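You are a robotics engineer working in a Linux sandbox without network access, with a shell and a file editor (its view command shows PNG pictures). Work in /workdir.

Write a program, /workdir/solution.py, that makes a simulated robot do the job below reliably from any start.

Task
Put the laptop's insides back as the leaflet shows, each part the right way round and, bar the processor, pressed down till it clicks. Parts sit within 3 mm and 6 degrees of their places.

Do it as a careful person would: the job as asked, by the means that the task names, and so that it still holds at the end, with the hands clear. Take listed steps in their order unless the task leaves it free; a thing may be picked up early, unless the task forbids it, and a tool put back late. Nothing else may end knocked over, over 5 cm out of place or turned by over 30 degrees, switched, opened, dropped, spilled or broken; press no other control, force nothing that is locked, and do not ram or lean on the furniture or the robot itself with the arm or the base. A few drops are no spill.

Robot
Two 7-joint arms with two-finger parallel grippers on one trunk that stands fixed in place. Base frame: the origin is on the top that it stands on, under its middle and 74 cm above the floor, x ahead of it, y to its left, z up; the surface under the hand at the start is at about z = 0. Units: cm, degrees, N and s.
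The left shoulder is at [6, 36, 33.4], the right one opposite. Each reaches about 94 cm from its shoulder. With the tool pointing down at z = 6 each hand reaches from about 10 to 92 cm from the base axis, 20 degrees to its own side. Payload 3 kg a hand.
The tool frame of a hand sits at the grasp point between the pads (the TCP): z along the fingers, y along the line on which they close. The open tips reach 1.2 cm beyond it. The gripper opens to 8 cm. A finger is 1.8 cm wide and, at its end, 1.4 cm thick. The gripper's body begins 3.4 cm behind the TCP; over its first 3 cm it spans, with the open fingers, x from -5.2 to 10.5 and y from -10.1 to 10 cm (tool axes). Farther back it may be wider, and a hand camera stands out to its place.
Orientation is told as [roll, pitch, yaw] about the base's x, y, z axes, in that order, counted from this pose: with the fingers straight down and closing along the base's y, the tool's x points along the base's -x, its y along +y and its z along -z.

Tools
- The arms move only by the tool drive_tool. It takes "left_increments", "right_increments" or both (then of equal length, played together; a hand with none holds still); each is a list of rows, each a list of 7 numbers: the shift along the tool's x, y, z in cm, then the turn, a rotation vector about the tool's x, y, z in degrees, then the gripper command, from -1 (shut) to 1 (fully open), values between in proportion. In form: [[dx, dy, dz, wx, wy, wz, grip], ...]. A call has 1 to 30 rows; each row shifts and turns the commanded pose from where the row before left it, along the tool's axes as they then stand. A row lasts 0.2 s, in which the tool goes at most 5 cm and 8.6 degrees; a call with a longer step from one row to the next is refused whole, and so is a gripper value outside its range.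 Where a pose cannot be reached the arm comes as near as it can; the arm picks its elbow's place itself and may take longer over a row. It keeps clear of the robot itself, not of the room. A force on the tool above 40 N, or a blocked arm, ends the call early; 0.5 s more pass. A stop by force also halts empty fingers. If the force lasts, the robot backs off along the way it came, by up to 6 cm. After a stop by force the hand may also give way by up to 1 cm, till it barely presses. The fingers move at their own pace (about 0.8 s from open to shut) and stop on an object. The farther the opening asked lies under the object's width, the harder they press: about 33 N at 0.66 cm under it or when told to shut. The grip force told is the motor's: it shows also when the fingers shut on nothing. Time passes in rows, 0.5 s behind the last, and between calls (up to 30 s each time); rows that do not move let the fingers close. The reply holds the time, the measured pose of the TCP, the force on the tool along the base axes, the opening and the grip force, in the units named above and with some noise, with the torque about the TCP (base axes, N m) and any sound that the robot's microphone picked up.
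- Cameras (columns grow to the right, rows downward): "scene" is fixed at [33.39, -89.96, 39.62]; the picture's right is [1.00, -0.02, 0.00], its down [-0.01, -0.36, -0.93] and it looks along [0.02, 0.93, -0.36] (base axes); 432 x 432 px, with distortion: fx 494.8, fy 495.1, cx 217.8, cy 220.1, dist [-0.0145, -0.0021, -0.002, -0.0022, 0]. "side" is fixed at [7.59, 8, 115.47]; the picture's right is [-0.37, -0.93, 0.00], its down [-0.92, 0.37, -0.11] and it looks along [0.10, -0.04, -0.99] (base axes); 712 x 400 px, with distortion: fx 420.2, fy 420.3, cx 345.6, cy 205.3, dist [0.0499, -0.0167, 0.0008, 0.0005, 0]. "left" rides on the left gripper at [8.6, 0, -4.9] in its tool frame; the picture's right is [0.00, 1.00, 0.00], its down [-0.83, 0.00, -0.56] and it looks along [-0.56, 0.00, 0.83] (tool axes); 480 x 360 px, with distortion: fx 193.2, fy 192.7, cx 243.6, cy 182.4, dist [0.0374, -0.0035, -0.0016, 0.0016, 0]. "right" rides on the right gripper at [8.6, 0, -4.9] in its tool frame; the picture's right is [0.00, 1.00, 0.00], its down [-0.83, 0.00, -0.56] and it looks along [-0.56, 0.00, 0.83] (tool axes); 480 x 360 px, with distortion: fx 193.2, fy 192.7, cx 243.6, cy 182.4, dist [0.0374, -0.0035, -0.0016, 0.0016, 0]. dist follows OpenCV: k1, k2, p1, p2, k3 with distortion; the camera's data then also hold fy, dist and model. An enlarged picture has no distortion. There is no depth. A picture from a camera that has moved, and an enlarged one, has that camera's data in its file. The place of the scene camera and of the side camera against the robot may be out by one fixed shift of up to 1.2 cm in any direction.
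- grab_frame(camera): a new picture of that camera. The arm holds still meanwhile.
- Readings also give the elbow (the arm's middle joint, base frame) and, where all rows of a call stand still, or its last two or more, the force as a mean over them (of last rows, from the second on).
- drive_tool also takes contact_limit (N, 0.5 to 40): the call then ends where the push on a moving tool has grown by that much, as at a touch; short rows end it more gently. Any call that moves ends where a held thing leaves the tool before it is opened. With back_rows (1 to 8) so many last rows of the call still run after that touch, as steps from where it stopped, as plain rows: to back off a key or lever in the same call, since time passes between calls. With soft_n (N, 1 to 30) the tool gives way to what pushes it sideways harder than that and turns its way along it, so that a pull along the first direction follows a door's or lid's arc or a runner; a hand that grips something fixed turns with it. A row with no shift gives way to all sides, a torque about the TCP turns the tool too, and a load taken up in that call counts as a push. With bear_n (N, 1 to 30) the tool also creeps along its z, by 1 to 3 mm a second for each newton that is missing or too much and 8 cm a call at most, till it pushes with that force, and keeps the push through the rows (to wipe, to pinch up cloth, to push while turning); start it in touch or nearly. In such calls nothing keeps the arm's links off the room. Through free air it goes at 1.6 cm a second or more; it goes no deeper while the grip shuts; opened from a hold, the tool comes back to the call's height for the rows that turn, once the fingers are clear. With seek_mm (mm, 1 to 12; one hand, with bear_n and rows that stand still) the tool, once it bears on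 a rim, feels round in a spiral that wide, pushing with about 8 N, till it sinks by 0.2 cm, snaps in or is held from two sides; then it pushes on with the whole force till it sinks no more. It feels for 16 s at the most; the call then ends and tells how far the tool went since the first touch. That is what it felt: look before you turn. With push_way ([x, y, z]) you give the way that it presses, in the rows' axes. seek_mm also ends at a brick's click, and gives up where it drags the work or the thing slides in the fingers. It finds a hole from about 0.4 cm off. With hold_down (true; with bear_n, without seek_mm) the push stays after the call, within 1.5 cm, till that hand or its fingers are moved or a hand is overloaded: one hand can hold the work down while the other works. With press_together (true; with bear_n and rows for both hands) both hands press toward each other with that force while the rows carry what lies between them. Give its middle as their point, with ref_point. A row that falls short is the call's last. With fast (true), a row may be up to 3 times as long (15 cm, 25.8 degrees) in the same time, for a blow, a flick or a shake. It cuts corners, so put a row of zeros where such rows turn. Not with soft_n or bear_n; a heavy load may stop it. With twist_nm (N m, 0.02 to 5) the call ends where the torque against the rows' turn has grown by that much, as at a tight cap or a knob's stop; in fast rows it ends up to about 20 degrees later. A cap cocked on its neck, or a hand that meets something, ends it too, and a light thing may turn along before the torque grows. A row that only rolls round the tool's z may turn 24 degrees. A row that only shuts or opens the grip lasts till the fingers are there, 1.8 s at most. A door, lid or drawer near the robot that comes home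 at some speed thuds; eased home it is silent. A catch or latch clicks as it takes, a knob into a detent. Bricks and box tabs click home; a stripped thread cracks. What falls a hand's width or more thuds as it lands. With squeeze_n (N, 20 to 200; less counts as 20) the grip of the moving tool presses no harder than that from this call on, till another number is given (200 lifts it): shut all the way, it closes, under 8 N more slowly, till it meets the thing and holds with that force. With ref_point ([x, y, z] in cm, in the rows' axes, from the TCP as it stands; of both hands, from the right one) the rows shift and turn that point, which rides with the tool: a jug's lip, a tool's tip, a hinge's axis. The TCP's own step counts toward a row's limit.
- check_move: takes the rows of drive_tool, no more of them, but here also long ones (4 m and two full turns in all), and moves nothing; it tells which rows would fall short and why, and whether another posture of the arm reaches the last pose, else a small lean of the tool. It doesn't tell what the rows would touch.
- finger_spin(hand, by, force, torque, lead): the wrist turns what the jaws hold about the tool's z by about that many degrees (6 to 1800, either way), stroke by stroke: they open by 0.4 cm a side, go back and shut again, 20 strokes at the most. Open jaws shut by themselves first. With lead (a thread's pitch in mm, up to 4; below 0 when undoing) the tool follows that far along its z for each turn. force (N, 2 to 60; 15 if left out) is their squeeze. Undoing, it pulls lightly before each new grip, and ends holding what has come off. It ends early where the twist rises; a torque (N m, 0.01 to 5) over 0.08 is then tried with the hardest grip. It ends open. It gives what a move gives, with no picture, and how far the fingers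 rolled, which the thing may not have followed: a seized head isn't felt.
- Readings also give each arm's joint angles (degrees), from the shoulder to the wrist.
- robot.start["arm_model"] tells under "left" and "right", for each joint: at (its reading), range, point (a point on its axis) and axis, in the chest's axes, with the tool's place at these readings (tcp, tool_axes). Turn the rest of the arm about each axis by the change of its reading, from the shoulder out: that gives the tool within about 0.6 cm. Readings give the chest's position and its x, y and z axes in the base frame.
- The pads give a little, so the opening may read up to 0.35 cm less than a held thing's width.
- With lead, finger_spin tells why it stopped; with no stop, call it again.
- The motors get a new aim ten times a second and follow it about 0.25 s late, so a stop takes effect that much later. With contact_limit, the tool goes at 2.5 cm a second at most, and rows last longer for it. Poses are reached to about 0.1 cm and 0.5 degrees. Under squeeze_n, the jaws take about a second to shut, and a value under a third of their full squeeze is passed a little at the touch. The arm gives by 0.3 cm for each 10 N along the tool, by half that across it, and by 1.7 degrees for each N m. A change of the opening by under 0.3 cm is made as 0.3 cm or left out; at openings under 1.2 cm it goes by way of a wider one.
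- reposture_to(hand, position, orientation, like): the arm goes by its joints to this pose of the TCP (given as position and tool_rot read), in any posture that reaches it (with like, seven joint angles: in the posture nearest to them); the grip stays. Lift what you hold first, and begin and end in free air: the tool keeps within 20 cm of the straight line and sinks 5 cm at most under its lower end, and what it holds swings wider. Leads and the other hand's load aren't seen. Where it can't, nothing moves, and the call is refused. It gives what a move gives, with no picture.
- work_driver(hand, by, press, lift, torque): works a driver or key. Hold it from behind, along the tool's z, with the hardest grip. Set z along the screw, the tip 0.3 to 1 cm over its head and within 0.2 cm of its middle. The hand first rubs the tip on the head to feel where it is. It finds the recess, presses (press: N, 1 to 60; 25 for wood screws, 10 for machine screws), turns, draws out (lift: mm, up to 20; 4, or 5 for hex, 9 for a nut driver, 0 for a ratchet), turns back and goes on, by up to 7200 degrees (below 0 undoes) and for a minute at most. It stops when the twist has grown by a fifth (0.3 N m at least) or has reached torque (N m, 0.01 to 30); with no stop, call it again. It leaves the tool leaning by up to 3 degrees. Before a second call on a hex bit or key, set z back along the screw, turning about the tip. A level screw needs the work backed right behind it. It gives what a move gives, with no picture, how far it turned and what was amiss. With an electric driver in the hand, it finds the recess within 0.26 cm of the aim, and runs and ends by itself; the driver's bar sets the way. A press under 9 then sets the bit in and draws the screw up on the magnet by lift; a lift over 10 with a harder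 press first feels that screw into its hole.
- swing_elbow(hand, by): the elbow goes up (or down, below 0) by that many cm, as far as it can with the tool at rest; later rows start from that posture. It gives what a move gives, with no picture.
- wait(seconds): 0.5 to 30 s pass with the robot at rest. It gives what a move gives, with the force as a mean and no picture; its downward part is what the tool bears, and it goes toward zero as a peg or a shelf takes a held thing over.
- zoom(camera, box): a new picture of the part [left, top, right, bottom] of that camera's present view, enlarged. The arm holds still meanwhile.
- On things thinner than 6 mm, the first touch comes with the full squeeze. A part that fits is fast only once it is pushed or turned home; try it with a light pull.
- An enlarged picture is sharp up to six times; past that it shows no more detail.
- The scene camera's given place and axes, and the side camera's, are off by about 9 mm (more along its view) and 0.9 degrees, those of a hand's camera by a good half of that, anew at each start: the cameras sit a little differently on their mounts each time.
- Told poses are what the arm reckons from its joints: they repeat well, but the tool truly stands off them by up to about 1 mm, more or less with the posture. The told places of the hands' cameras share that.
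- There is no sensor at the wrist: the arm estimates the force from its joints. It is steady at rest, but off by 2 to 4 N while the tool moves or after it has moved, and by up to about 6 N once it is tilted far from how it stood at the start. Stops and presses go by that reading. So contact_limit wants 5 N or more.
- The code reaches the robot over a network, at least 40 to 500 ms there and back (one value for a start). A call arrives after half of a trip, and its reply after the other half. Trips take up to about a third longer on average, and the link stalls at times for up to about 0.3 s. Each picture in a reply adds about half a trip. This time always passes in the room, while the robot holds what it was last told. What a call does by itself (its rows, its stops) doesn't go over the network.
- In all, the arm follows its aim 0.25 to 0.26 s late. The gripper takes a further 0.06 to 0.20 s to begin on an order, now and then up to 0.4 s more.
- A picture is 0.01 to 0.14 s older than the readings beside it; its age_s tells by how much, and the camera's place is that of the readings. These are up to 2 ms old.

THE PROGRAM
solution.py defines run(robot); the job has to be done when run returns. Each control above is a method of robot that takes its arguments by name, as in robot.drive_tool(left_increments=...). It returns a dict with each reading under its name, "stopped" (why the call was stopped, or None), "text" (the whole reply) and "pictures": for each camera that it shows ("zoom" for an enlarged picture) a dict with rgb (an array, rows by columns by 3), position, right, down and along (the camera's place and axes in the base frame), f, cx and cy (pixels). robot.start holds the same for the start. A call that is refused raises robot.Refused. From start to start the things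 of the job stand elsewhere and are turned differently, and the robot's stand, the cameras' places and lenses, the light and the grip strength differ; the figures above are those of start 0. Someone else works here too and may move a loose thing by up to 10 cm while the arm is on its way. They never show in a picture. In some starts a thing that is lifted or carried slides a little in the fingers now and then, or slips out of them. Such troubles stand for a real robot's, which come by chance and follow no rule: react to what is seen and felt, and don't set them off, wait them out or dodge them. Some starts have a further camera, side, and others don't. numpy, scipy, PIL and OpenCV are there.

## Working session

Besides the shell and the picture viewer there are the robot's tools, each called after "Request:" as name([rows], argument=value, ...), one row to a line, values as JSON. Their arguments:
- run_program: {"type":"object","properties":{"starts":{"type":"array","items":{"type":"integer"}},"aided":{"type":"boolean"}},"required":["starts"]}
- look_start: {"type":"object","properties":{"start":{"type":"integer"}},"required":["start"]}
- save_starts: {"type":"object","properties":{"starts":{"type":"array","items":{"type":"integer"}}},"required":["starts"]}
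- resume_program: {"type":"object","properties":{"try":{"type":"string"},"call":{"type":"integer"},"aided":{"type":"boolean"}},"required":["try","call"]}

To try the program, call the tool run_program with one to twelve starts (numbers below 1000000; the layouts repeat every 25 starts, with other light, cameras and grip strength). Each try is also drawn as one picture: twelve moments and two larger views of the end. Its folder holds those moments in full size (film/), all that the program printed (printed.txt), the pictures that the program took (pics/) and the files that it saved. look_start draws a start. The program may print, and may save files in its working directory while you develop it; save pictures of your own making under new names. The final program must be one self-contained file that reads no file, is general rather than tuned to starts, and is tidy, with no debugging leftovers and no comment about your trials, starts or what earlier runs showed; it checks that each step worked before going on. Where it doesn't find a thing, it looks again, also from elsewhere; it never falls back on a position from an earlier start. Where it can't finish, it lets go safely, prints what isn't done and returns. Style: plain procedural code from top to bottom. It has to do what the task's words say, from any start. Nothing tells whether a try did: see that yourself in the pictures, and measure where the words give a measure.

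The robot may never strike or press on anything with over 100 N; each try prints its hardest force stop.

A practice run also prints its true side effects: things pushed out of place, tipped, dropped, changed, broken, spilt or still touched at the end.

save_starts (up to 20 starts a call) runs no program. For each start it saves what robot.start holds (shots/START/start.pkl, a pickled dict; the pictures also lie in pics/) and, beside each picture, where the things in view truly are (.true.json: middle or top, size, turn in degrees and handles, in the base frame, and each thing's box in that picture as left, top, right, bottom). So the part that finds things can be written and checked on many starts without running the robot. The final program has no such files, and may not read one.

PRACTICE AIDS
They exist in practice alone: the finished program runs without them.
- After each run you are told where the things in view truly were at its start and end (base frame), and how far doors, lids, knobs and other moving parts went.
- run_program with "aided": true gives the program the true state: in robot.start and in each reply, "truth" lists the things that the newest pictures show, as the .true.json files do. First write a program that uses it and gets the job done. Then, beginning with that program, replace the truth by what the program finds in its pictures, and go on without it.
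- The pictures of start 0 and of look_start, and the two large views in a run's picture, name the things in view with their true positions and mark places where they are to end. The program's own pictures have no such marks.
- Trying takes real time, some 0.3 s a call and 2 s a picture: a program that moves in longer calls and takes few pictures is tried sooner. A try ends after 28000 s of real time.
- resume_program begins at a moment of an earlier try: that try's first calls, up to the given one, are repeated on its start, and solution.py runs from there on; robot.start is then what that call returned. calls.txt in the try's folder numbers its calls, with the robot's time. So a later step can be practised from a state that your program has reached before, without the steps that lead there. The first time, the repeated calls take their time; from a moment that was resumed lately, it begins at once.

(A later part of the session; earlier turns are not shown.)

```bash
cd /workdir && ls && ls src v && wc -l src/*.py
```

```text
ex1.py
kin.py
lib0.py
log.txt
old
pics
runs
shots
solution.py
src
start0
v
src:
a_geom.py
b_models.py
c_fit.py
d_arm.py
e_room.py
f_find.py
g_parts.py
h_grasp.py
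i_handle.py
j_survey.py
j_wedge.py
k_job.py
x_aided.py
x_base.py
x_close.py
x_collect.py
x_log.py
x_test.py

v:
build
cal.py
dev.py
ed.py
find0.py
find1.py
kept.py
last
layouts.pkl
m1.png
m2.png
mkcal.py
montage.py
mos.py
mounts.pkl
ortho.py
parts.py
pk.py
plan0.py
plan1.py
refine.py
show
trueposes.pkl
   143 src/a_geom.py
    80 src/b_models.py
   246 src/c_fit.py
   141 src/d_arm.py
   237 src/e_room.py
   130 src/f_find.py
    64 src/g_parts.py
   217 src/h_grasp.py
   180 src/i_handle.py
   131 src/j_survey.py
   202 src/j_wedge.py
   124 src/k_job.py
    59 src/x_aided.py
    11 src/x_base.py
    25 src/x_close.py
    62 src/x_collect.py
    78 src/x_log.py
    21 src/x_test.py
  2151 total
```

```bash
cd /workdir && cat src/a_geom.py src/b_models.py
```

```text
"""Puts a laptop's insides back into its case, in the order of the leaflet.

Lengths are in cm. A pose is a 4 x 4 matrix. In the frame of the case and of each
seated part, x points to the right, y away from the robot and z up.
"""
from types import SimpleNamespace as Record

import cv2
import numpy as np
from scipy.ndimage import distance_transform_edt, map_coordinates, maximum_filter1d
from scipy.spatial import ConvexHull
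from scipy.spatial.transform import Rotation

RANDOM = np.random.default_rng(0)
UP = np.array([0.0, 0.0, 1.0])


# ---------------------------------------------------------------- geometry

def unit(v):
    return v / np.maximum(np.linalg.norm(v, axis=-1, keepdims=True), 1e-9)


def dot(a, b):
    return np.sum(a * b, axis=-1)


def shift(x=0.0, y=0.0, z=0.0):
    pose = np.eye(4)
    pose[:3, 3] = x, y, z
    return pose


def turn(x=0.0, y=0.0, z=0.0):
    """The pose turned by this rotation vector, in degrees."""
    pose = np.eye(4)
    pose[:3, :3] = Rotation.from_rotvec([x, y, z], degrees=True).as_matrix()
    return pose


def inverse(pose):
    return np.linalg.inv(pose)


def apply(pose, points):
    return np.asarray(points, float) @ pose[:3, :3].T + pose[:3, 3]


def rotation_of(pose):
    return Rotation.from_matrix(pose[:3, :3]).as_rotvec(degrees=True)


def nudged(pose, step):
    """The pose shifted by step[:3] and turned about its own origin by step[3:], in base axes."""
    result = turn(*step[3:]) @ pose
    result[:3, 3] = pose[:3, 3] + step[:3]
    return result


def difference(pose, start):
    """The step that nudges start to pose."""
    return np.r_[pose[:3, 3] - start[:3, 3], rotation_of(pose @ inverse(start))]


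def gap(pose, other):
    """Distance and angle between two poses."""
    step = difference(pose, other)
    return np.linalg.norm(step[:3]), np.linalg.norm(step[3:])


def tilt_of(pose):
    return np.degrees(np.arccos(np.clip(pose[2, 2], -1, 1)))


# ---------------------------------------------------------------- shapes

def box(x0, x1, y0, y1, z0, z1, colour):
    """A solid is its corners and its colour. One without colour only hides and blocks."""
    return np.array([(x, y, z) for x in (x0, x1) for y in (y0, y1) for z in (z0, z1)], float), colour


def slab(x, y, width, depth, z0, z1, colour):
    return box(x - width / 2, x + width / 2, y - depth / 2, y + depth / 2, z0, z1, colour)


def rod(start, end, radius, colour):
    start, end = np.array(start, float), np.array(end, float)
    along = unit(end - start)
    across = unit(np.cross(along, [0.0, 1.0, 0.0] if abs(along[2]) > 0.9 else UP))
    angles = np.arange(16)[:, None] * np.pi / 8
    ring = radius * (np.cos(angles) * across + np.sin(angles) * np.cross(along, across))
    return np.r_[start + ring, end + ring], colour


def disc(x, y, radius, z0, z1, colour):
    return rod((x, y, z0), (x, y, z1), radius, colour)


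def prism(outline, z0, z1, colour):
    return np.array([(x, y, z) for x, y in outline for z in (z0, z1)], float), colour


def joined(*solids):
    return np.concatenate([corners for corners, _ in solids]), None


def shape(solids):
    """Faces and edges of a set of convex solids."""
    planes, owner, ends, sides = [], [], [], []
    for index, (corners, _) in enumerate(solids):
        hull = ConvexHull(corners)
        _, first, face = np.unique(np.round(hull.equations, 5), axis=0, return_index=True, return_inverse=True)
        face = face.ravel() + len(planes)
        planes += list(hull.equations[first])
        owner += [index] * len(first)
        for a, triangle in enumerate(hull.simplices):
            for k, b in enumerate(hull.neighbors[a]):
                if face[a] < face[b]:
                    ends.append(corners[np.delete(triangle, k)])
                    sides.append((face[a], face[b]))
    owner = np.array(owner)
    corners = np.concatenate([corners for corners, _ in solids])
    colours = np.array([colour or (np.nan,) * 3 for _, colour in solids], float)
    rounding = np.array([min(0.1 * np.ptp(corners, axis=0).min(), 0.12) for corners, _ in solids])
    return Record(solids=solids, rounding=rounding[owner], planes=np.array(planes), owner=owner, ends=np.array(ends),
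                  sides=np.array(sides), first=np.searchsorted(owner, np.arange(len(solids))), colours=colours[owner],
                  corners=corners, low=corners.min(0), high=corners.max(0))


def cast(body, origins, rays):
    """How far each ray goes till it meets the body, and which face it meets (-1 for none)."""
    rays = np.broadcast_to(rays, np.broadcast_shapes(np.shape(origins), np.shape(rays)))
    normals = body.planes[:, :3].T.astype(np.float32)
    slope = rays.astype(np.float32) @ normals
    slope[np.abs(slope) < 1e-7] = 1e-7
    crossing = -(np.float32(origins) @ normals + np.float32(body.planes[:, 3])) / slope
    entering = np.where(slope < 0, crossing, -np.inf)
    near = np.maximum.reduceat(entering, body.first, axis=1)
    far = np.minimum.reduceat(np.where(slope > 0, crossing, np.inf), body.first, axis=1)
    near[(near > far) | (far < 0)] = np.inf
    face = np.where(body.owner == near.argmin(1)[:, None], entering, -np.inf).argmax(1)
    depth = near.min(1)
    return depth, np.where(np.isfinite(depth), face, -1)
# ---------------------------------------------------------------- the laptop

BLACK, PAD, GREY, WHITE, STEEL = (50, 50, 48), (70, 70, 68), (125, 128, 127), (215, 213, 195), (175, 175, 170)
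GREEN, TEAL, NAVY, BLUE, RED = (45, 115, 65), (25, 100, 125), (35, 80, 150), (20, 115, 180), (175, 55, 45)
FINS, HOLE, CHROME = (120, 65, 30), (95, 95, 85), (215, 215, 210)
GOLD, YELLOW, ORANGE, COPPER, CREAM = (215, 175, 60), (195, 160, 30), (215, 150, 45), (195, 115, 55), (200, 190, 155)


def rounded(width, depth, radius):
    return [(sx * (width / 2 - radius * (1 - np.cos(a))), sy * (depth / 2 - radius * (1 - np.sin(a))))
            for sx in (-1, 1) for sy in (-1, 1) for a in np.radians([0, 30, 60, 90])]


def seat(x, y, width, depth, floor, top, guide_top, colour):
    """A raised pad with a pair of guides at each corner."""
    solids = [slab(x, y, width - 0.06, depth - 0.06, floor, top, colour)]
    along_x, along_y = min(0.6, width / 4), min(0.6, depth / 4)
    for sx in (-1, 1):
        for sy in (-1, 1):
            solids += [slab(x + sx * (width - along_x) / 2, y + sy * (depth / 2 + 0.16), along_x, 0.18, floor, guide_top, None),
                       slab(x + sx * (width / 2 + 0.16), y + sy * (depth - along_y) / 2, 0.18, along_y, floor, guide_top, None)]
    return solids


PROCESSOR = [slab(0, 0, 3.5, 3.5, 0.08, 0.3, GREEN), slab(0, 0, 1.25, 1.58, 0.3, 0.39, STEEL),
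             prism([(-1.72, -1.72), (-0.55, -1.72), (-1.72, -0.55)], 0.3, 0.31, GOLD), slab(0, 0, 3.2, 3.2, 0, 0.08, None)]
FAN = [prism(rounded(5.6, 5.6, 0.4), 0, 1.1, BLACK), box(-2.5, 2.5, 2.04, 2.75, 1.1, 1.11, ORANGE),
       disc(0, -0.3, 1.0, 1.1, 1.11, WHITE)]
DRIVE = [slab(0, 0, 7.8, 5.4, 0, 0.8, STEEL), box(-3.2, 2, -2, 2, 0.8, 0.82, WHITE),
         box(3.3, 3.91, -1.8, 1.8, 0.8, 0.82, BLACK)]
BATTERY = [slab(0, 0, 15, 5.4, 0, 0.9, BLACK), box(-5.83, -3.2, 1.72, 2.7, 0.9, 0.93, WHITE)]
SPEAKER = [slab(0, 0, 1.72, 4.74, 0, 1.1, BLACK), slab(0, 0, 1.2, 2.6, 1.1, 1.12, STEEL),
           disc(0, 1.9, 0.32, 1.1, 1.15, BLUE), disc(0, -1.9, 0.32, 1.1, 1.15, BLUE)]
HINGE = [slab(0, 0, 3.2, 1.4, 0, 0.45, CHROME), rod((-1.2, 0, 0.8), (1.2, 0, 0.8), 0.45, CHROME)]
JACK = [slab(0, 0, 1.6, 1.4, 0, 1.2, YELLOW), box(0.3, 0.81, -0.71, 0.71, 1.1, 1.23, BLACK)]
PORTS = [slab(0, 0, 2.8, 4.0, 0.15, 0.32, RED), box(0, 1.4, 0.25, 1.65, 0.32, 1.0, STEEL),
         box(0, 1.4, -1.65, -0.25, 0.32, 1.0, STEEL), box(-1.15, -0.65, -0.8, 0.8, 0.32, 0.55, WHITE),
         slab(0, 0, 2.4, 3.6, 0, 0.15, None)]
MEMORY = [slab(0, 0, 6.8, 3.0, 0, 0.3, GREEN), box(-3.18, 3.18, -1.46, -1.1, 0.3, 0.31, GOLD),
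          *[slab(x, 0.3, 1.22, 1.7, 0.3, 0.4, BLACK) for x in (-2.4, -0.8, 0.8, 2.4)]]
RADIO = [slab(0, 0, 3.0, 2.7, 0, 0.32, NAVY), box(-1.28, 1.28, -1.32, -0.97, 0.32, 0.33, GOLD),
         box(-1.1, 1.1, -0.5, 0.87, 0.32, 0.42, STEEL)]
COIN = [disc(0, 0, 1.0, 0, 0.32, CHROME), disc(0, 0, 0.7, 0.32, 0.33, WHITE)]
SINK = [slab(0, 0, 6.2, 3.0, 0, 0.22, STEEL), slab(0, 0, 2.55, 2.55, 0.22, 1.12, COPPER),
        rod((-1.3, 0.9, 0.65), (-3.95, 0.9, 0.65), 0.3, COPPER), rod((-3.85, 0.9, 0.65), (-6.05, -0.22, 0.65), 0.3, COPPER),
        rod((-5.95, -0.22, 0.65), (-11.0, -0.22, 0.65), 0.3, COPPER), box(-11.17, -6.58, -0.94, 0.5, -1.25, 0.4, FINS),
        disc(-2.5, 0, 0.26, 0.22, 0.23, HOLE), disc(2.5, 0, 0.26, 0.22, 0.23, HOLE)]
BOARD = [slab(0, 0, 17, 10.5, 0, 0.13, TEAL), slab(-0.44, 1.23, 1.38, 2.97, 0.13, 1.31, STEEL),
         *[disc(-4.84 + x, 1.63, 0.17, 0.13, 1.75, GOLD) for x in (-2.5, 2.5)],
         *seat(-4.84, 1.63, 3.5, 3.5, 0.13, 0.52, 0.8, CREAM), *seat(4.57, 2.93, 6.8, 3.0, 0.13, 0.52, 0.8, PAD),
         *seat(4.57, -2.67, 6.8, 3.0, 0.13, 0.52, 0.8, PAD), *seat(-6.03, -3.48, 3.0, 2.7, 0.13, 0.52, 0.8, PAD),
         *seat(-1.26, -3.57, 2.0, 2.0, 0.13, 0.52, 0.8, PAD)]
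CASE = [slab(0, 0, 34.4, 23.9, 0, 0.92, BLUE), prism(rounded(32, 22, 1.0), 0.92, 1.2, GREY),
        *[slab(0, side * 10.89, 30, 0.22, 1.2, 1.7, GREY) for side in (-1, 1)],
        *[slab(side * 15.89, 0, 0.22, 20, 1.2, 1.7, GREY) for side in (-1, 1)],
        *[slab(x, y, 0.9, 0.9, 1.2, 1.7, None) for x in (-15.5, 15.5) for y in (-10.5, 10.5)],
        *[disc(x, y, 0.3, 0.92, 1.02, STEEL) for x in (-16.6, 16.6) for y in (-11.38, 11.38)],
        *[slab(x, -2.7, 1.4, 1.8, 0.92, 1.9, STEEL) for x in (-16.37, 16.37)],
        *[disc(x, y, radius, 1.2, top, GOLD) for x, y in ((-6.41, 9.33), (9.35, 4.83), (1.77, 0.14))
          for radius, top in ((0.42, 1.5), (0.18, 2.1))],
        *[slab(1.45 + x, 4.75 + y, 0.8, 0.8, 1.2, 1.5, GREY) for x, y in ((-7.5, -4.5), (7.5, -4.5), (0, 0), (7.5, 4.5))],
        *seat(-12.6, 9.37, 3.2, 1.4, 1.2, 1.28, 1.68, PAD), *seat(13.15, 9.37, 3.2, 1.4, 1.2, 1.28, 1.68, PAD),
        *seat(-12.2, 2.0, 5.6, 5.6, 1.2, 1.28, 1.68, PAD), *seat(14.55, 5.58, 1.6, 1.4, 1.2, 1.28, 1.68, PAD),
        *seat(13.95, 0.78, 2.8, 4.0, 1.2, 1.28, 1.68, PAD), *seat(-14.28, -6.78, 1.8, 4.8, 1.2, 1.28, 1.68, PAD),
        *seat(14.28, -6.78, 1.8, 4.8, 1.2, 1.28, 1.68, PAD), *seat(-8.12, -6.28, 7.8, 5.4, 1.2, 1.28, 1.68, PAD),
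        *seat(4.47, -6.28, 15, 5.4, 1.2, 1.28, 1.68, PAD)]
PINK = (200, 145, 150)
MATS = [slab(-30.8, 0.5, 24, 29.5, 0, 0.2, PINK), slab(30.8, 0.5, 24, 29.5, 0, 0.2, PINK),
        slab(-23.5, -1.3, 4.4, 2.3, 0.2, 1.6, PINK),
        *[slab(x, y, width, depth, 0.2, 0.8, PINK) for x, y, width, depth in (
            (-29.5, 9.4, 14.4, 8.5), (-38.6, -1.35, 1.1, 1.1), (-33.65, -10.55, 6.4, 4.8), (-23.5, -10.55, 5, 5),
            (28, 10.95, 14.4, 4.75), (21.5, 2.5, 1.15, 4.2), (26.75, 2.5, 1.15, 4.2), (33, 2.5, 1.1, 2.65),
            (38, 2.5, 1.1, 2.65), (22.2, -5.1, 2.9, 2.9), (28.95, -5.1, 2.45, 2.15), (35.5, -5.1, 2.25, 3.4),
            (41, -5.1, 1.35, 1.35), (23.9, -11.85, 6.2, 2.4), (34.1, -11.85, 6.2, 2.4))]]
SURROUNDINGS = [joined(box(-21.2, 21.2, 17.9, 38, 0, 0.4, None), box(-21.2, 21.2, 33, 38, 25, 26, None)),  # leaflet
                joined(box(52.5, 85, 18, 38, 0, 0.4, None), box(52.5, 85, 33, 38, 25, 26, None)),  # the other kit
                box(48.6, 85, -14.3, -6.5, 0, 2.4, None), box(53.3, 85, 9.3, 16, 0, 2.4, None), box(59, 85, -7, 10, 0, 4, None),
                box(-100, 100, 36, 60, 0, 150, None)]  # wall
ROBOT_BODY = [*[disc(6, y, 7.6, 0, 45, None) for y in (-36, 36)], *[box(-10, 7.5, y - 9.6, y + 9.6, 0, 2, None) for y in (-36, 36)],
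              *[box(-10, 5, y - 8, y + 8, 0, 14, None) for y in (-36, 36)], box(-10, 7, -6.5, 6.5, 0, 12, None), disc(0, 0, 5, 0, 120, None)]
```

```bash
cd /workdir && cat src/c_fit.py src/d_arm.py
```

```text
# ---------------------------------------------------------------- fitting shapes to pictures

MOUNT = {"left": np.eye(4), "right": np.eye(4)}  # how each hand camera sits, against its told place
WHITE_BALANCE = {"left": np.ones(3), "right": np.ones(3)}


def view_of(picture, hand):
    told = np.eye(4)
    axes = np.array([picture["right"], picture["down"], picture["along"]], float).T
    told[:3, :3] = Rotation.from_matrix(axes).as_matrix()
    told[:3, 3] = picture["position"]
    return Record(rgb=np.float32(picture["rgb"]), told=told, hand=hand, f=picture["f"],
                  centre=np.array([picture["cx"], picture["cy"]]), blurred={}, flattened={}, hiding=[])


def camera_of(view):
    return view.told @ MOUNT[view.hand]


def project(view, points):
    local = apply(inverse(camera_of(view)), points)
    return view.centre + view.f * local[..., :2] / np.maximum(local[..., 2:], 0.1)


def in_picture(view, pixels, margin=2):
    return np.all((pixels > margin) & (pixels < np.array(view.rgb.shape[1::-1]) - 1 - margin), axis=-1)


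def colours_at(view, pixels, blur):
    blur = round(max(blur, 0.7) * 2) / 2
    if blur not in view.blurred:
        view.blurred[blur] = cv2.GaussianBlur(view.rgb, (0, 0), blur)
    found = cv2.remap(view.blurred[blur], np.float32(pixels), None, cv2.INTER_LINEAR, borderMode=cv2.BORDER_REPLICATE)
    return found * np.float32(WHITE_BALANCE[view.hand])


def is_shiny(colour):
    return np.all(colour == STEEL, axis=-1) | np.all(colour == CHROME, axis=-1)


def likeness(seen, colour):
    """0 to 1: whether a face of this colour can look so, allowing for shade and sheen."""
    light, own_light = seen.mean(-1, keepdims=True), colour.mean(-1, keepdims=True)
    hue, own_hue = (seen - light) / (light + 25), (colour - own_light) / (own_light + 25)
    depth = np.clip(dot(hue, own_hue) / (dot(own_hue, own_hue) + 1e-4), 0.4, 1.35)
    shiny = is_shiny(colour)
    hue_off = np.linalg.norm(hue - depth[..., None] * own_hue, axis=-1)
    hue_off = np.maximum(hue_off - np.where(shiny, 0.16, 0.05 + 0.1 * np.linalg.norm(own_hue, axis=-1)), 0) / 0.08
    light_off = np.abs(np.log((light + 20) / (own_light + 20))[..., 0] + 0.1)
    light_off = np.maximum(light_off - np.where(shiny, 0.7, 0.4), 0) / 0.2
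    return np.nan_to_num(np.exp(-0.5 * (hue_off ** 2 + light_off ** 2)), nan=1.0)


def unhidden(view, points):
    """Which points the camera sees past the things that are known to stand in its way."""
    eye = camera_of(view)[:3, 3]
    free = in_picture(view, project(view, points))
    for body, pose in view.hiding:
        if free.any():
            origin = apply(inverse(pose), eye)
            free[free] = cast(body, origin, apply(inverse(pose), points[free]) - origin)[0] > 0.995
    return free


def outline(body, eye, spacing, sidestep):
    """Points on the edges that show from the eye, with the colours on either side."""
    facing = body.planes[:, :3] @ eye + body.planes[:, 3] > 0
    a, b = body.sides.T
    sharp = dot(body.planes[a, :3], body.planes[b, :3]) < 0.65
    shown = np.where(sharp, facing[a] | facing[b], facing[a] != facing[b]) & np.isfinite(body.colours[a, 0])
    span = body.ends[:, 1] - body.ends[:, 0]
    length = np.linalg.norm(span, axis=1)
    count = np.where(shown, np.ceil(np.sqrt(length * np.minimum(length, 3.0)) / spacing), 0).astype(int)
    edge = np.repeat(np.arange(len(count)), count)
    share = (np.arange(len(edge)) - (np.cumsum(count) - count)[edge] + 0.5) / count[edge]
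    points = body.ends[edge, 0] + share[:, None] * span[edge]
    across = unit(np.cross(points - eye, span[edge]))
    faces = np.stack([cast(body, eye, points + side * sidestep * across - eye)[1] for side in (-1, 1)], 1)
    own = np.where(sharp[edge, None], (faces == a[edge, None]) | (faces == b[edge, None]),
                   (faces >= 0) & (body.owner[faces] == body.owner[a[edge], None]))
    colours = np.where(faces[..., None] >= 0, body.colours[faces], np.nan)
    normals = body.planes[faces, :3]
    contrast = np.linalg.norm(colours[:, 0] - colours[:, 1], axis=1) / 70
    contrast += 0.3 * np.linalg.norm(normals[:, 0] - normals[:, 1], axis=1)
    weight = np.clip(np.nan_to_num(contrast, nan=1.0), 0, 1) * np.minimum(length[edge] / spacing, 1)
    slant_a, slant_b = dot(body.planes[a[edge], :3], across), dot(body.planes[b[edge], :3], across)
    inset = (sharp & (facing[a] != facing[b]))[edge] * body.rounding[a[edge]] * np.maximum(np.abs(slant_a + slant_b) - 1, 0)
    points -= (inset * np.sign(slant_a + slant_b))[:, None] * across
    keep = own.any(1) & (weight > 0.05) & ~np.any((faces >= 0) & np.isnan(colours[..., 0]), axis=1)
    return Record(points=points[keep], across=across[keep], along=unit(span[edge])[keep], edge=edge[keep],
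                  colours=colours[keep], weight=weight[keep])


STEPS = np.arange(-15, 16)
SHAPE_DOUBT = 0.02


def edge_matches(body, pose, view, reach):
    """For points on the body's edges: the steps in colour that lie across them, within reach."""
    camera = camera_of(view)
    eye = apply(inverse(pose), camera[:3, 3])
    pixel = np.linalg.norm(eye) / view.f
    spacing = np.linalg.norm(body.high - body.low) ** 0.5 * (0.06 + 0.12 * reach)
    edges = outline(body, eye, spacing, max(1.2 * pixel, reach / 12))
    points = apply(pose, edges.points)
    seen = unhidden(view, points)
    if seen.sum() < 3:
        return None
    points, colours, weight = points[seen], edges.colours[seen], edges.weight[seen]
    pixels = project(view, points)
    along = unit(project(view, points + 0.01 * edges.along[seen] @ pose[:3, :3].T) - pixels)
    normal = along[:, ::-1] * [1, -1]
    normal *= np.sign(dot(normal, project(view, points + 0.01 * edges.across[seen] @ pose[:3, :3].T) - pixels))[:, None]
    local = apply(inverse(camera), points)
    scale = view.f / local[:, 2]
    stride = max(reach / 12 / pixel, 0.7)
    line = pixels[:, None] + stride * STEPS[:, None] * normal[:, None]
    taps = [colours_at(view, line + k * 1.5 * max(stride, 1.2) * along[:, None], 0.6 * stride) for k in (-1, 0, 1)]
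    profile = sum(taps) / 3
    level = np.log(profile + 25)
    rise = level[:, 2:] - level[:, :-2]
    size = np.linalg.norm(rise, axis=-1)
    slant = np.linalg.norm(np.log(taps[2] + 25) - np.log(taps[0] + 25), axis=-1)[:, 3:-3] * stride / max(stride, 1.2)
    before, peak, after = size[:, 1:-3], size[:, 2:-2], size[:, 3:-1]
    offset = STEPS[3:-3] + 0.5 * np.clip((before - after) / np.minimum(before + after - 2 * peak, -1e-6), -1, 1)
    strength = (peak > before) * (peak >= after) * peak ** 2 / (peak ** 2 + 0.06 ** 2 + 2 * slant ** 2)
    strength *= 0.75 + 0.25 * peak / (peak + 0.2)
    strength *= 0.25 + 0.75 * likeness(profile[:, :-6], colours[:, :1]) * likeness(profile[:, 6:], colours[:, 1:])
    expected = np.log(colours[:, 1] + 25) - np.log(colours[:, 0] + 25)
    sure = (np.linalg.norm(expected, axis=1) > 0.45) & ~is_shiny(colours).any(1)
    strength[sure[:, None] & (dot(rise[:, 2:-2], expected[:, None]) < 0)] *= 0.15
    strength *= in_picture(view, line[:, 3:-3])
    pull = np.c_[normal, -dot(normal, local[:, :2]) / local[:, 2]]
    base_pull = pull @ camera[:3, :3].T
    return Record(offset=offset * (stride / scale)[:, None], strength=strength, weight=weight, stride=stride / scale,
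                  by_pose=np.c_[base_pull, np.radians(np.cross(points - pose[:3, 3], base_pull))],
                  by_mount=-np.c_[pull, np.radians(np.cross(local, pull))],
                  share=weight.sum() / edges.weight.sum(), edge=edges.edge[seen], pixels=pixels, normal=normal)


def all_matches(body, pose, views, reach):
    found = [match for match in (edge_matches(body, pose, view, reach) for view in views) if match]
    for index, match in enumerate(found):
        match.group = match.edge + index * len(body.ends)
    return found and Record(**{key: np.concatenate([np.atleast_1d(vars(match)[key]) for match in found])
                               for key in vars(found[0])})


def best_step(match, slopes, stiffness, centre):
    """Random search for the step that brings most edge points onto steps in the picture."""
    table = np.maximum(match.strength, 0.7 * maximum_filter1d(match.strength, 3, axis=1))
    table = np.maximum(table, 0.3 * maximum_filter1d(match.strength, 5, axis=1)) * match.weight[:, None]
    table = np.pad(table, ((0, 0), (1, 1))).astype(np.float32)
    rate = np.float32(slopes / match.stride[:, None])
    middle = table.shape[1] // 2
    spread = np.linalg.inv(stiffness + (rate.T * match.weight) @ rate / match.weight.sum() / 9)
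    best = np.zeros(slopes.shape[1])
    for count in (900, 400, 300):
        steps = np.r_[[best], RANDOM.multivariate_normal(best, spread, count)]
        index = np.clip(np.float32(steps) @ rate.T + middle + 0.5, 0, 2 * middle).astype(int)
        score = table[np.arange(len(table)), index].sum(1) / match.weight.sum()
        score -= 0.01 * dot((steps - centre) @ stiffness, steps - centre)
        top = steps[np.argsort(-score)[:25]]
        best, spread = top[0], 0.6 * np.cov(top.T) + 0.05 * spread
    return best


def polished_step(match, slopes, stiffness, centre, step):
    """Robust least squares on the nearest steps in the picture. No edge counts as surer than the shape itself."""
    for width in (2.0, 1.5, 1.5, 1.2, 1.2):
        miss = (match.offset - (slopes @ step)[:, None]) / (width * match.stride[:, None])
        claim = match.strength * np.exp(-0.5 * miss ** 2)
        nearest = np.arange(len(claim)), claim.argmax(1)
        weight = match.weight * claim[nearest] / (4 * match.stride) ** 2
        weight /= 1 + np.bincount(match.group, weight)[match.group] * SHAPE_DOUBT ** 2
        step = np.linalg.solve((slopes.T * weight) @ slopes + stiffness,
                               slopes.T @ (weight * match.offset[nearest]) + stiffness @ centre)
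    return step


def fit(body, start, views, doubt, reaches=(0.6, 0.3, 0.15)):
    """The pose near start that suits the views. Doubt is how far off start may be: 3 shifts, 3 turns."""
    stiffness = np.diag(1 / np.square(doubt)) if np.ndim(doubt) == 1 else np.linalg.inv(doubt)
    pose = start
    for reach in reaches:
        match = all_matches(body, pose, views, reach)
        if not match:
            break
        centre = difference(start, pose)
        step = best_step(match, match.by_pose, stiffness, centre) if reach > 0.2 else np.zeros(6)
        pose = nudged(pose, polished_step(match, match.by_pose, stiffness, centre, step))
    return pose


def edge_score(body, pose, views, slack=0.04):
    """0 to 1: how much of the body's outline the views show where the pose puts it."""
    match = all_matches(body, pose, views, 4 * slack)
    if not match or match.share.sum() < 0.3:
        return 0.0
    claim = match.strength * np.exp(-0.5 * (match.offset / np.maximum(slack, match.stride)[:, None]) ** 2)
    return float(np.average(claim.max(1), weights=match.weight))


def face_colours(body, pose, views):
    """For spots on the faces that the views show: their own colours and those that are seen."""
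    own, seen = [np.zeros((0, 3))], [np.zeros((0, 3))]
    for view in views:
        eye = apply(inverse(pose), camera_of(view)[:3, 3])
        rays = RANDOM.uniform(body.low, body.high, (600, 3)) - eye
        depth, faces = cast(body, eye, rays)
        coloured = (faces >= 0) & np.isfinite(body.colours[faces, 0])
        points = apply(pose, eye + rays[coloured] * depth[coloured, None])
        shown = unhidden(view, points)
        if shown.any():
            own.append(body.colours[faces[coloured]][shown])
            seen.append(colours_at(view, project(view, points[shown])[None], 0.7)[0])
    return np.concatenate(own), np.concatenate(seen)


def colour_score(body, pose, views):
    """0 to 1: whether each of the body's colours shows where the pose puts it."""
    own, seen = face_colours(body, pose, views)
    alike = likeness(seen, own)
    groups = [alike[np.all(own == colour, axis=1)] for colour in np.unique(own, axis=0)]
    if len(own) < 100:
        return 0.0
    return float(np.exp(np.average([np.log(group.mean() + 0.01) for group in groups],
                                   weights=[min(len(group), 25) for group in groups])))


def evidence(body, pose, views):
    """0 to 1: how sure it is that the views show the body at the pose."""
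    pixel = max(np.linalg.norm(camera_of(view)[:3, 3] - pose[:3, 3]) / view.f for view in views)
    return edge_score(body, pose, views, max(0.05, pixel)) * colour_score(body, pose, views)


def calibrate_mount(hand, body, pose, views, reaches):
    """Fits the mount of a hand camera, together with the pose of a body on the table that is seen from several sides."""
    stiffness = np.diag(1 / np.square([1, 1, 0.005, 2, 2, 2, 1, 1, 1, 2, 2, 2]))
    for reach in reaches:
        match = all_matches(body, pose, views, reach)
        centre = np.r_[0, 0, -pose[2, 3], np.zeros(9)]
        step = polished_step(match, np.c_[match.by_pose, match.by_mount], stiffness, centre, np.zeros(12))
        pose = nudged(pose, step[:6])
        MOUNT[hand] = MOUNT[hand] @ shift(*step[6:9]) @ turn(*step[9:])
    return pose
# ---------------------------------------------------------------- the arms

HANDS = ("right", "left")
SIDE = {"right": -1, "left": 1}
JOINT_RANGE = np.array([[-164, 164], [-99, 99], [-164, 164], [6, 174], [-164, 164], [-33, 179], [-209, 119]])
TIP = 1.24  # from the grasp point to the fingertips
CAMERA = np.array([[0, -0.83, -0.56, 8.6], [1, 0, 0, 0], [0, -0.56, 0.83, -4.9], [0, 0, 0, 1]])
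DOWN = turn(y=180)
ROBOT = Record(api=None, now=None, busy=None, opening={"left": 8.0, "right": 8.0}, held={"left": None, "right": None}, clicks=0)


class Trouble(Exception):
    """A step did not go as it should."""


def call(control, **arguments):
    reply = getattr(ROBOT.api, control)(**arguments)
    if "time_s" in reply and "left_position" in reply:
        ROBOT.now = reply
    ROBOT.clicks += any(line.startswith("heard") and ("snap" in line or "click" in line) for line in reply["text"].splitlines())
    return reply


def tool_pose(hand):
    pose = shift(*ROBOT.now[hand + "_position"])
    pose[:3, :3] = Rotation.from_euler("xyz", ROBOT.now[hand + "_tool_rot"], degrees=True).as_matrix()
    return pose @ DOWN


def pointing(place, yaw, pitch=0.0):
    """Tool pose with the fingers down; pitch swings them toward the camera's side."""
    return shift(*place) @ turn(z=yaw) @ turn(y=pitch) @ DOWN


def shoulder(hand):
    return np.array([6.0, 36.0 * SIDE[hand], 33.4])


def bearing(hand, place):
    return np.degrees(np.arctan2(*(place - shoulder(hand))[1::-1]))


def signed_angle(a, b, axis):
    return np.degrees(np.arctan2(dot(np.cross(a, b), axis), dot(a, b)))


def off_body(points):
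    """How far each point is from the arms' feet and from the trunk."""
    return np.min([np.hypot(points[:, 0] - x, points[:, 1] - y) - radius for x, y, radius in ((6, -36, 8), (6, 36, 8), (0, 0, 7))], axis=0)


def posture(hand, pose):
    """The easiest elbow-up posture that reaches the tool pose, or None."""
    base, mirror = shoulder(hand), -SIDE[hand]
    x, y, z = pose[:3, :3].T
    roll = np.arange(-200, 111, 5.0)
    outward = np.outer(-np.cos(np.radians(roll)), x) + np.outer(np.sin(np.radians(mirror * roll)), y)
    wrist = pose[:3, 3] - 20.7 * z - 8.8 * outward
    wrist_axis = np.cross(outward, z)
    span = np.linalg.norm(base - wrist, axis=1)
    home = (base - wrist) / span[:, None]
    upper, fore = np.hypot(31.6, 8.25), np.hypot(38.4, 8.25)
    upper_crank, fore_crank = np.arctan2(8.25, 31.6), np.arctan2(8.25, 38.4)
    flat = home - dot(home, wrist_axis)[:, None] * wrist_axis
    with np.errstate(invalid="ignore", divide="ignore"):
        bend = np.pi + upper_crank + fore_crank - np.arccos((upper ** 2 + fore ** 2 - span ** 2) / (2 * upper * fore))
        opening = np.arccos((fore ** 2 + span ** 2 - upper ** 2) / (2 * fore * span)) + fore_crank
        cosine = (np.cos(opening) / np.linalg.norm(flat, axis=1))[:, None]
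        back = unit(flat) * cosine + np.cross(wrist_axis, unit(flat)) * np.sqrt(1 - cosine ** 2)
        elbow_axis = unit(np.cross(home, back))
        elbow = wrist + 38.4 * back - 8.25 * np.cross(elbow_axis, back)
        rising = unit(elbow - base) * np.cos(upper_crank) - np.cross(elbow_axis, unit(elbow - base)) * np.sin(upper_crank)
        facing = unit(np.cross(elbow_axis, UP) * [1, 1, 0])
        lean = np.sign(dot(rising, facing))[:, None]
        heading = unit(lean * rising * [1, 1, 0] + 0.02 * facing)
        joints = np.c_[mirror * np.degrees(np.arctan2(heading[:, 1], heading[:, 0])),
                       lean[:, 0] * np.degrees(np.arccos(rising[:, 2])),
                       mirror * signed_angle(np.cross(UP, heading), elbow_axis, rising), np.degrees(bend),
                       mirror * signed_angle(elbow_axis, wrist_axis, -back), signed_angle(-back, z, wrist_axis), roll]
    margin = np.minimum(joints - JOINT_RANGE[:, 0], JOINT_RANGE[:, 1] - joints)
    swing = np.degrees(np.abs(np.arcsin(elbow_axis[:, 2])))
    strain = swing / 25 + 2 * np.sum(np.maximum(0, 1 - margin / 22) ** 2, axis=1) + np.maximum(0, 75 - joints[:, 3]) / 20
    possible = (margin.min(1) > 3) & (joints[:, 3] > 45) & (swing < 35) & (wrist[:, 2] > 9) & (off_body(wrist) > 8)
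    if not possible.any() or off_body(apply(pose, [(0, -10, -6), (0, 10, -6), (11, 0, -8)])).min() < 4.5:
        return None
    best = np.argmin(np.where(possible, strain, np.inf))
    return Record(joints=joints[best], elbow=elbow[best], wrist=wrist[best], strain=strain[best])


def is_twisted(hand):
    """Whether the arm has wound itself into a posture that limits its reach."""
    joints = ROBOT.now[hand + "_joint angles"]
    return abs(joints[0]) > 125 or abs(joints[2]) > 80


def rows_along(hand, start, poses, pace=4.5, swing=8.0):
    rows = []
    for goal in poses:
        distance, angle = gap(goal, start)
        if distance < 0.01 and angle < 0.05 and (rows or goal is not poses[-1]):
            continue
        count = int(max(1, np.ceil(distance / pace), np.ceil(angle / swing)))
        step = difference(goal, start) / count
        for _ in range(count):
            rows.append([*map(float, np.r_[step[:3] @ start[:3, :3], step[3:] @ start[:3, :3]]), ROBOT.opening[hand] / 4 - 1])
            start = nudged(start, step)
    return rows


def drive(hand, *poses, pace=4.5, **options):
    """Moves the tool straight through the poses. Tells why it was stopped, if it was."""
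    rows = rows_along(hand, tool_pose(hand), poses, pace)
    for first in range(0, len(rows), 30):
        stopped = call("drive_tool", **{hand + "_increments": rows[first:first + 30]}, **options)["stopped"]
        if stopped:
            return stopped
    return None


def in_reach(hand, poses):
    """Asks the robot whether the tool can go straight through these poses from where it is."""
    picked = [poses[index] for index in np.unique(np.round(np.linspace(0, len(poses) - 1, 30)).astype(int))]
    rows = rows_along(hand, tool_pose(hand), picked, pace=400, swing=360)
    text = call("check_move", **{hand + "_increments": rows})["text"]
    return "every row is in reach" in text


def set_fingers(hand, opening, **options):
    ROBOT.opening[hand] = float(np.clip(opening, 0, 8))
    call("drive_tool", **{hand + "_increments": [[0, 0, 0, 0, 0, 0, ROBOT.opening[hand] / 4 - 1]]}, **options)
    return ROBOT.now[hand + "_grip_width"]


def look(hand, target, width):
    """An enlarged picture that takes in about that many cm round the target."""
    local = apply(inverse(tool_pose(hand) @ CAMERA), target)
    half = int(np.clip(97 * width / max(local[2], 1) * np.linalg.norm(local) / max(local[2], 1), 40, 236)) // 4 * 4
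    extent = np.array([half, half * 3 // 4])
    middle = np.clip([242, 181] + 193 * local[:2] / max(local[2], 1), extent, [480, 360] - extent).astype(int)
    reply = call("zoom", camera=hand, box=[*map(int, middle - extent), *map(int, middle + extent)])
    return view_of(reply["pictures"]["zoom"], hand)
```

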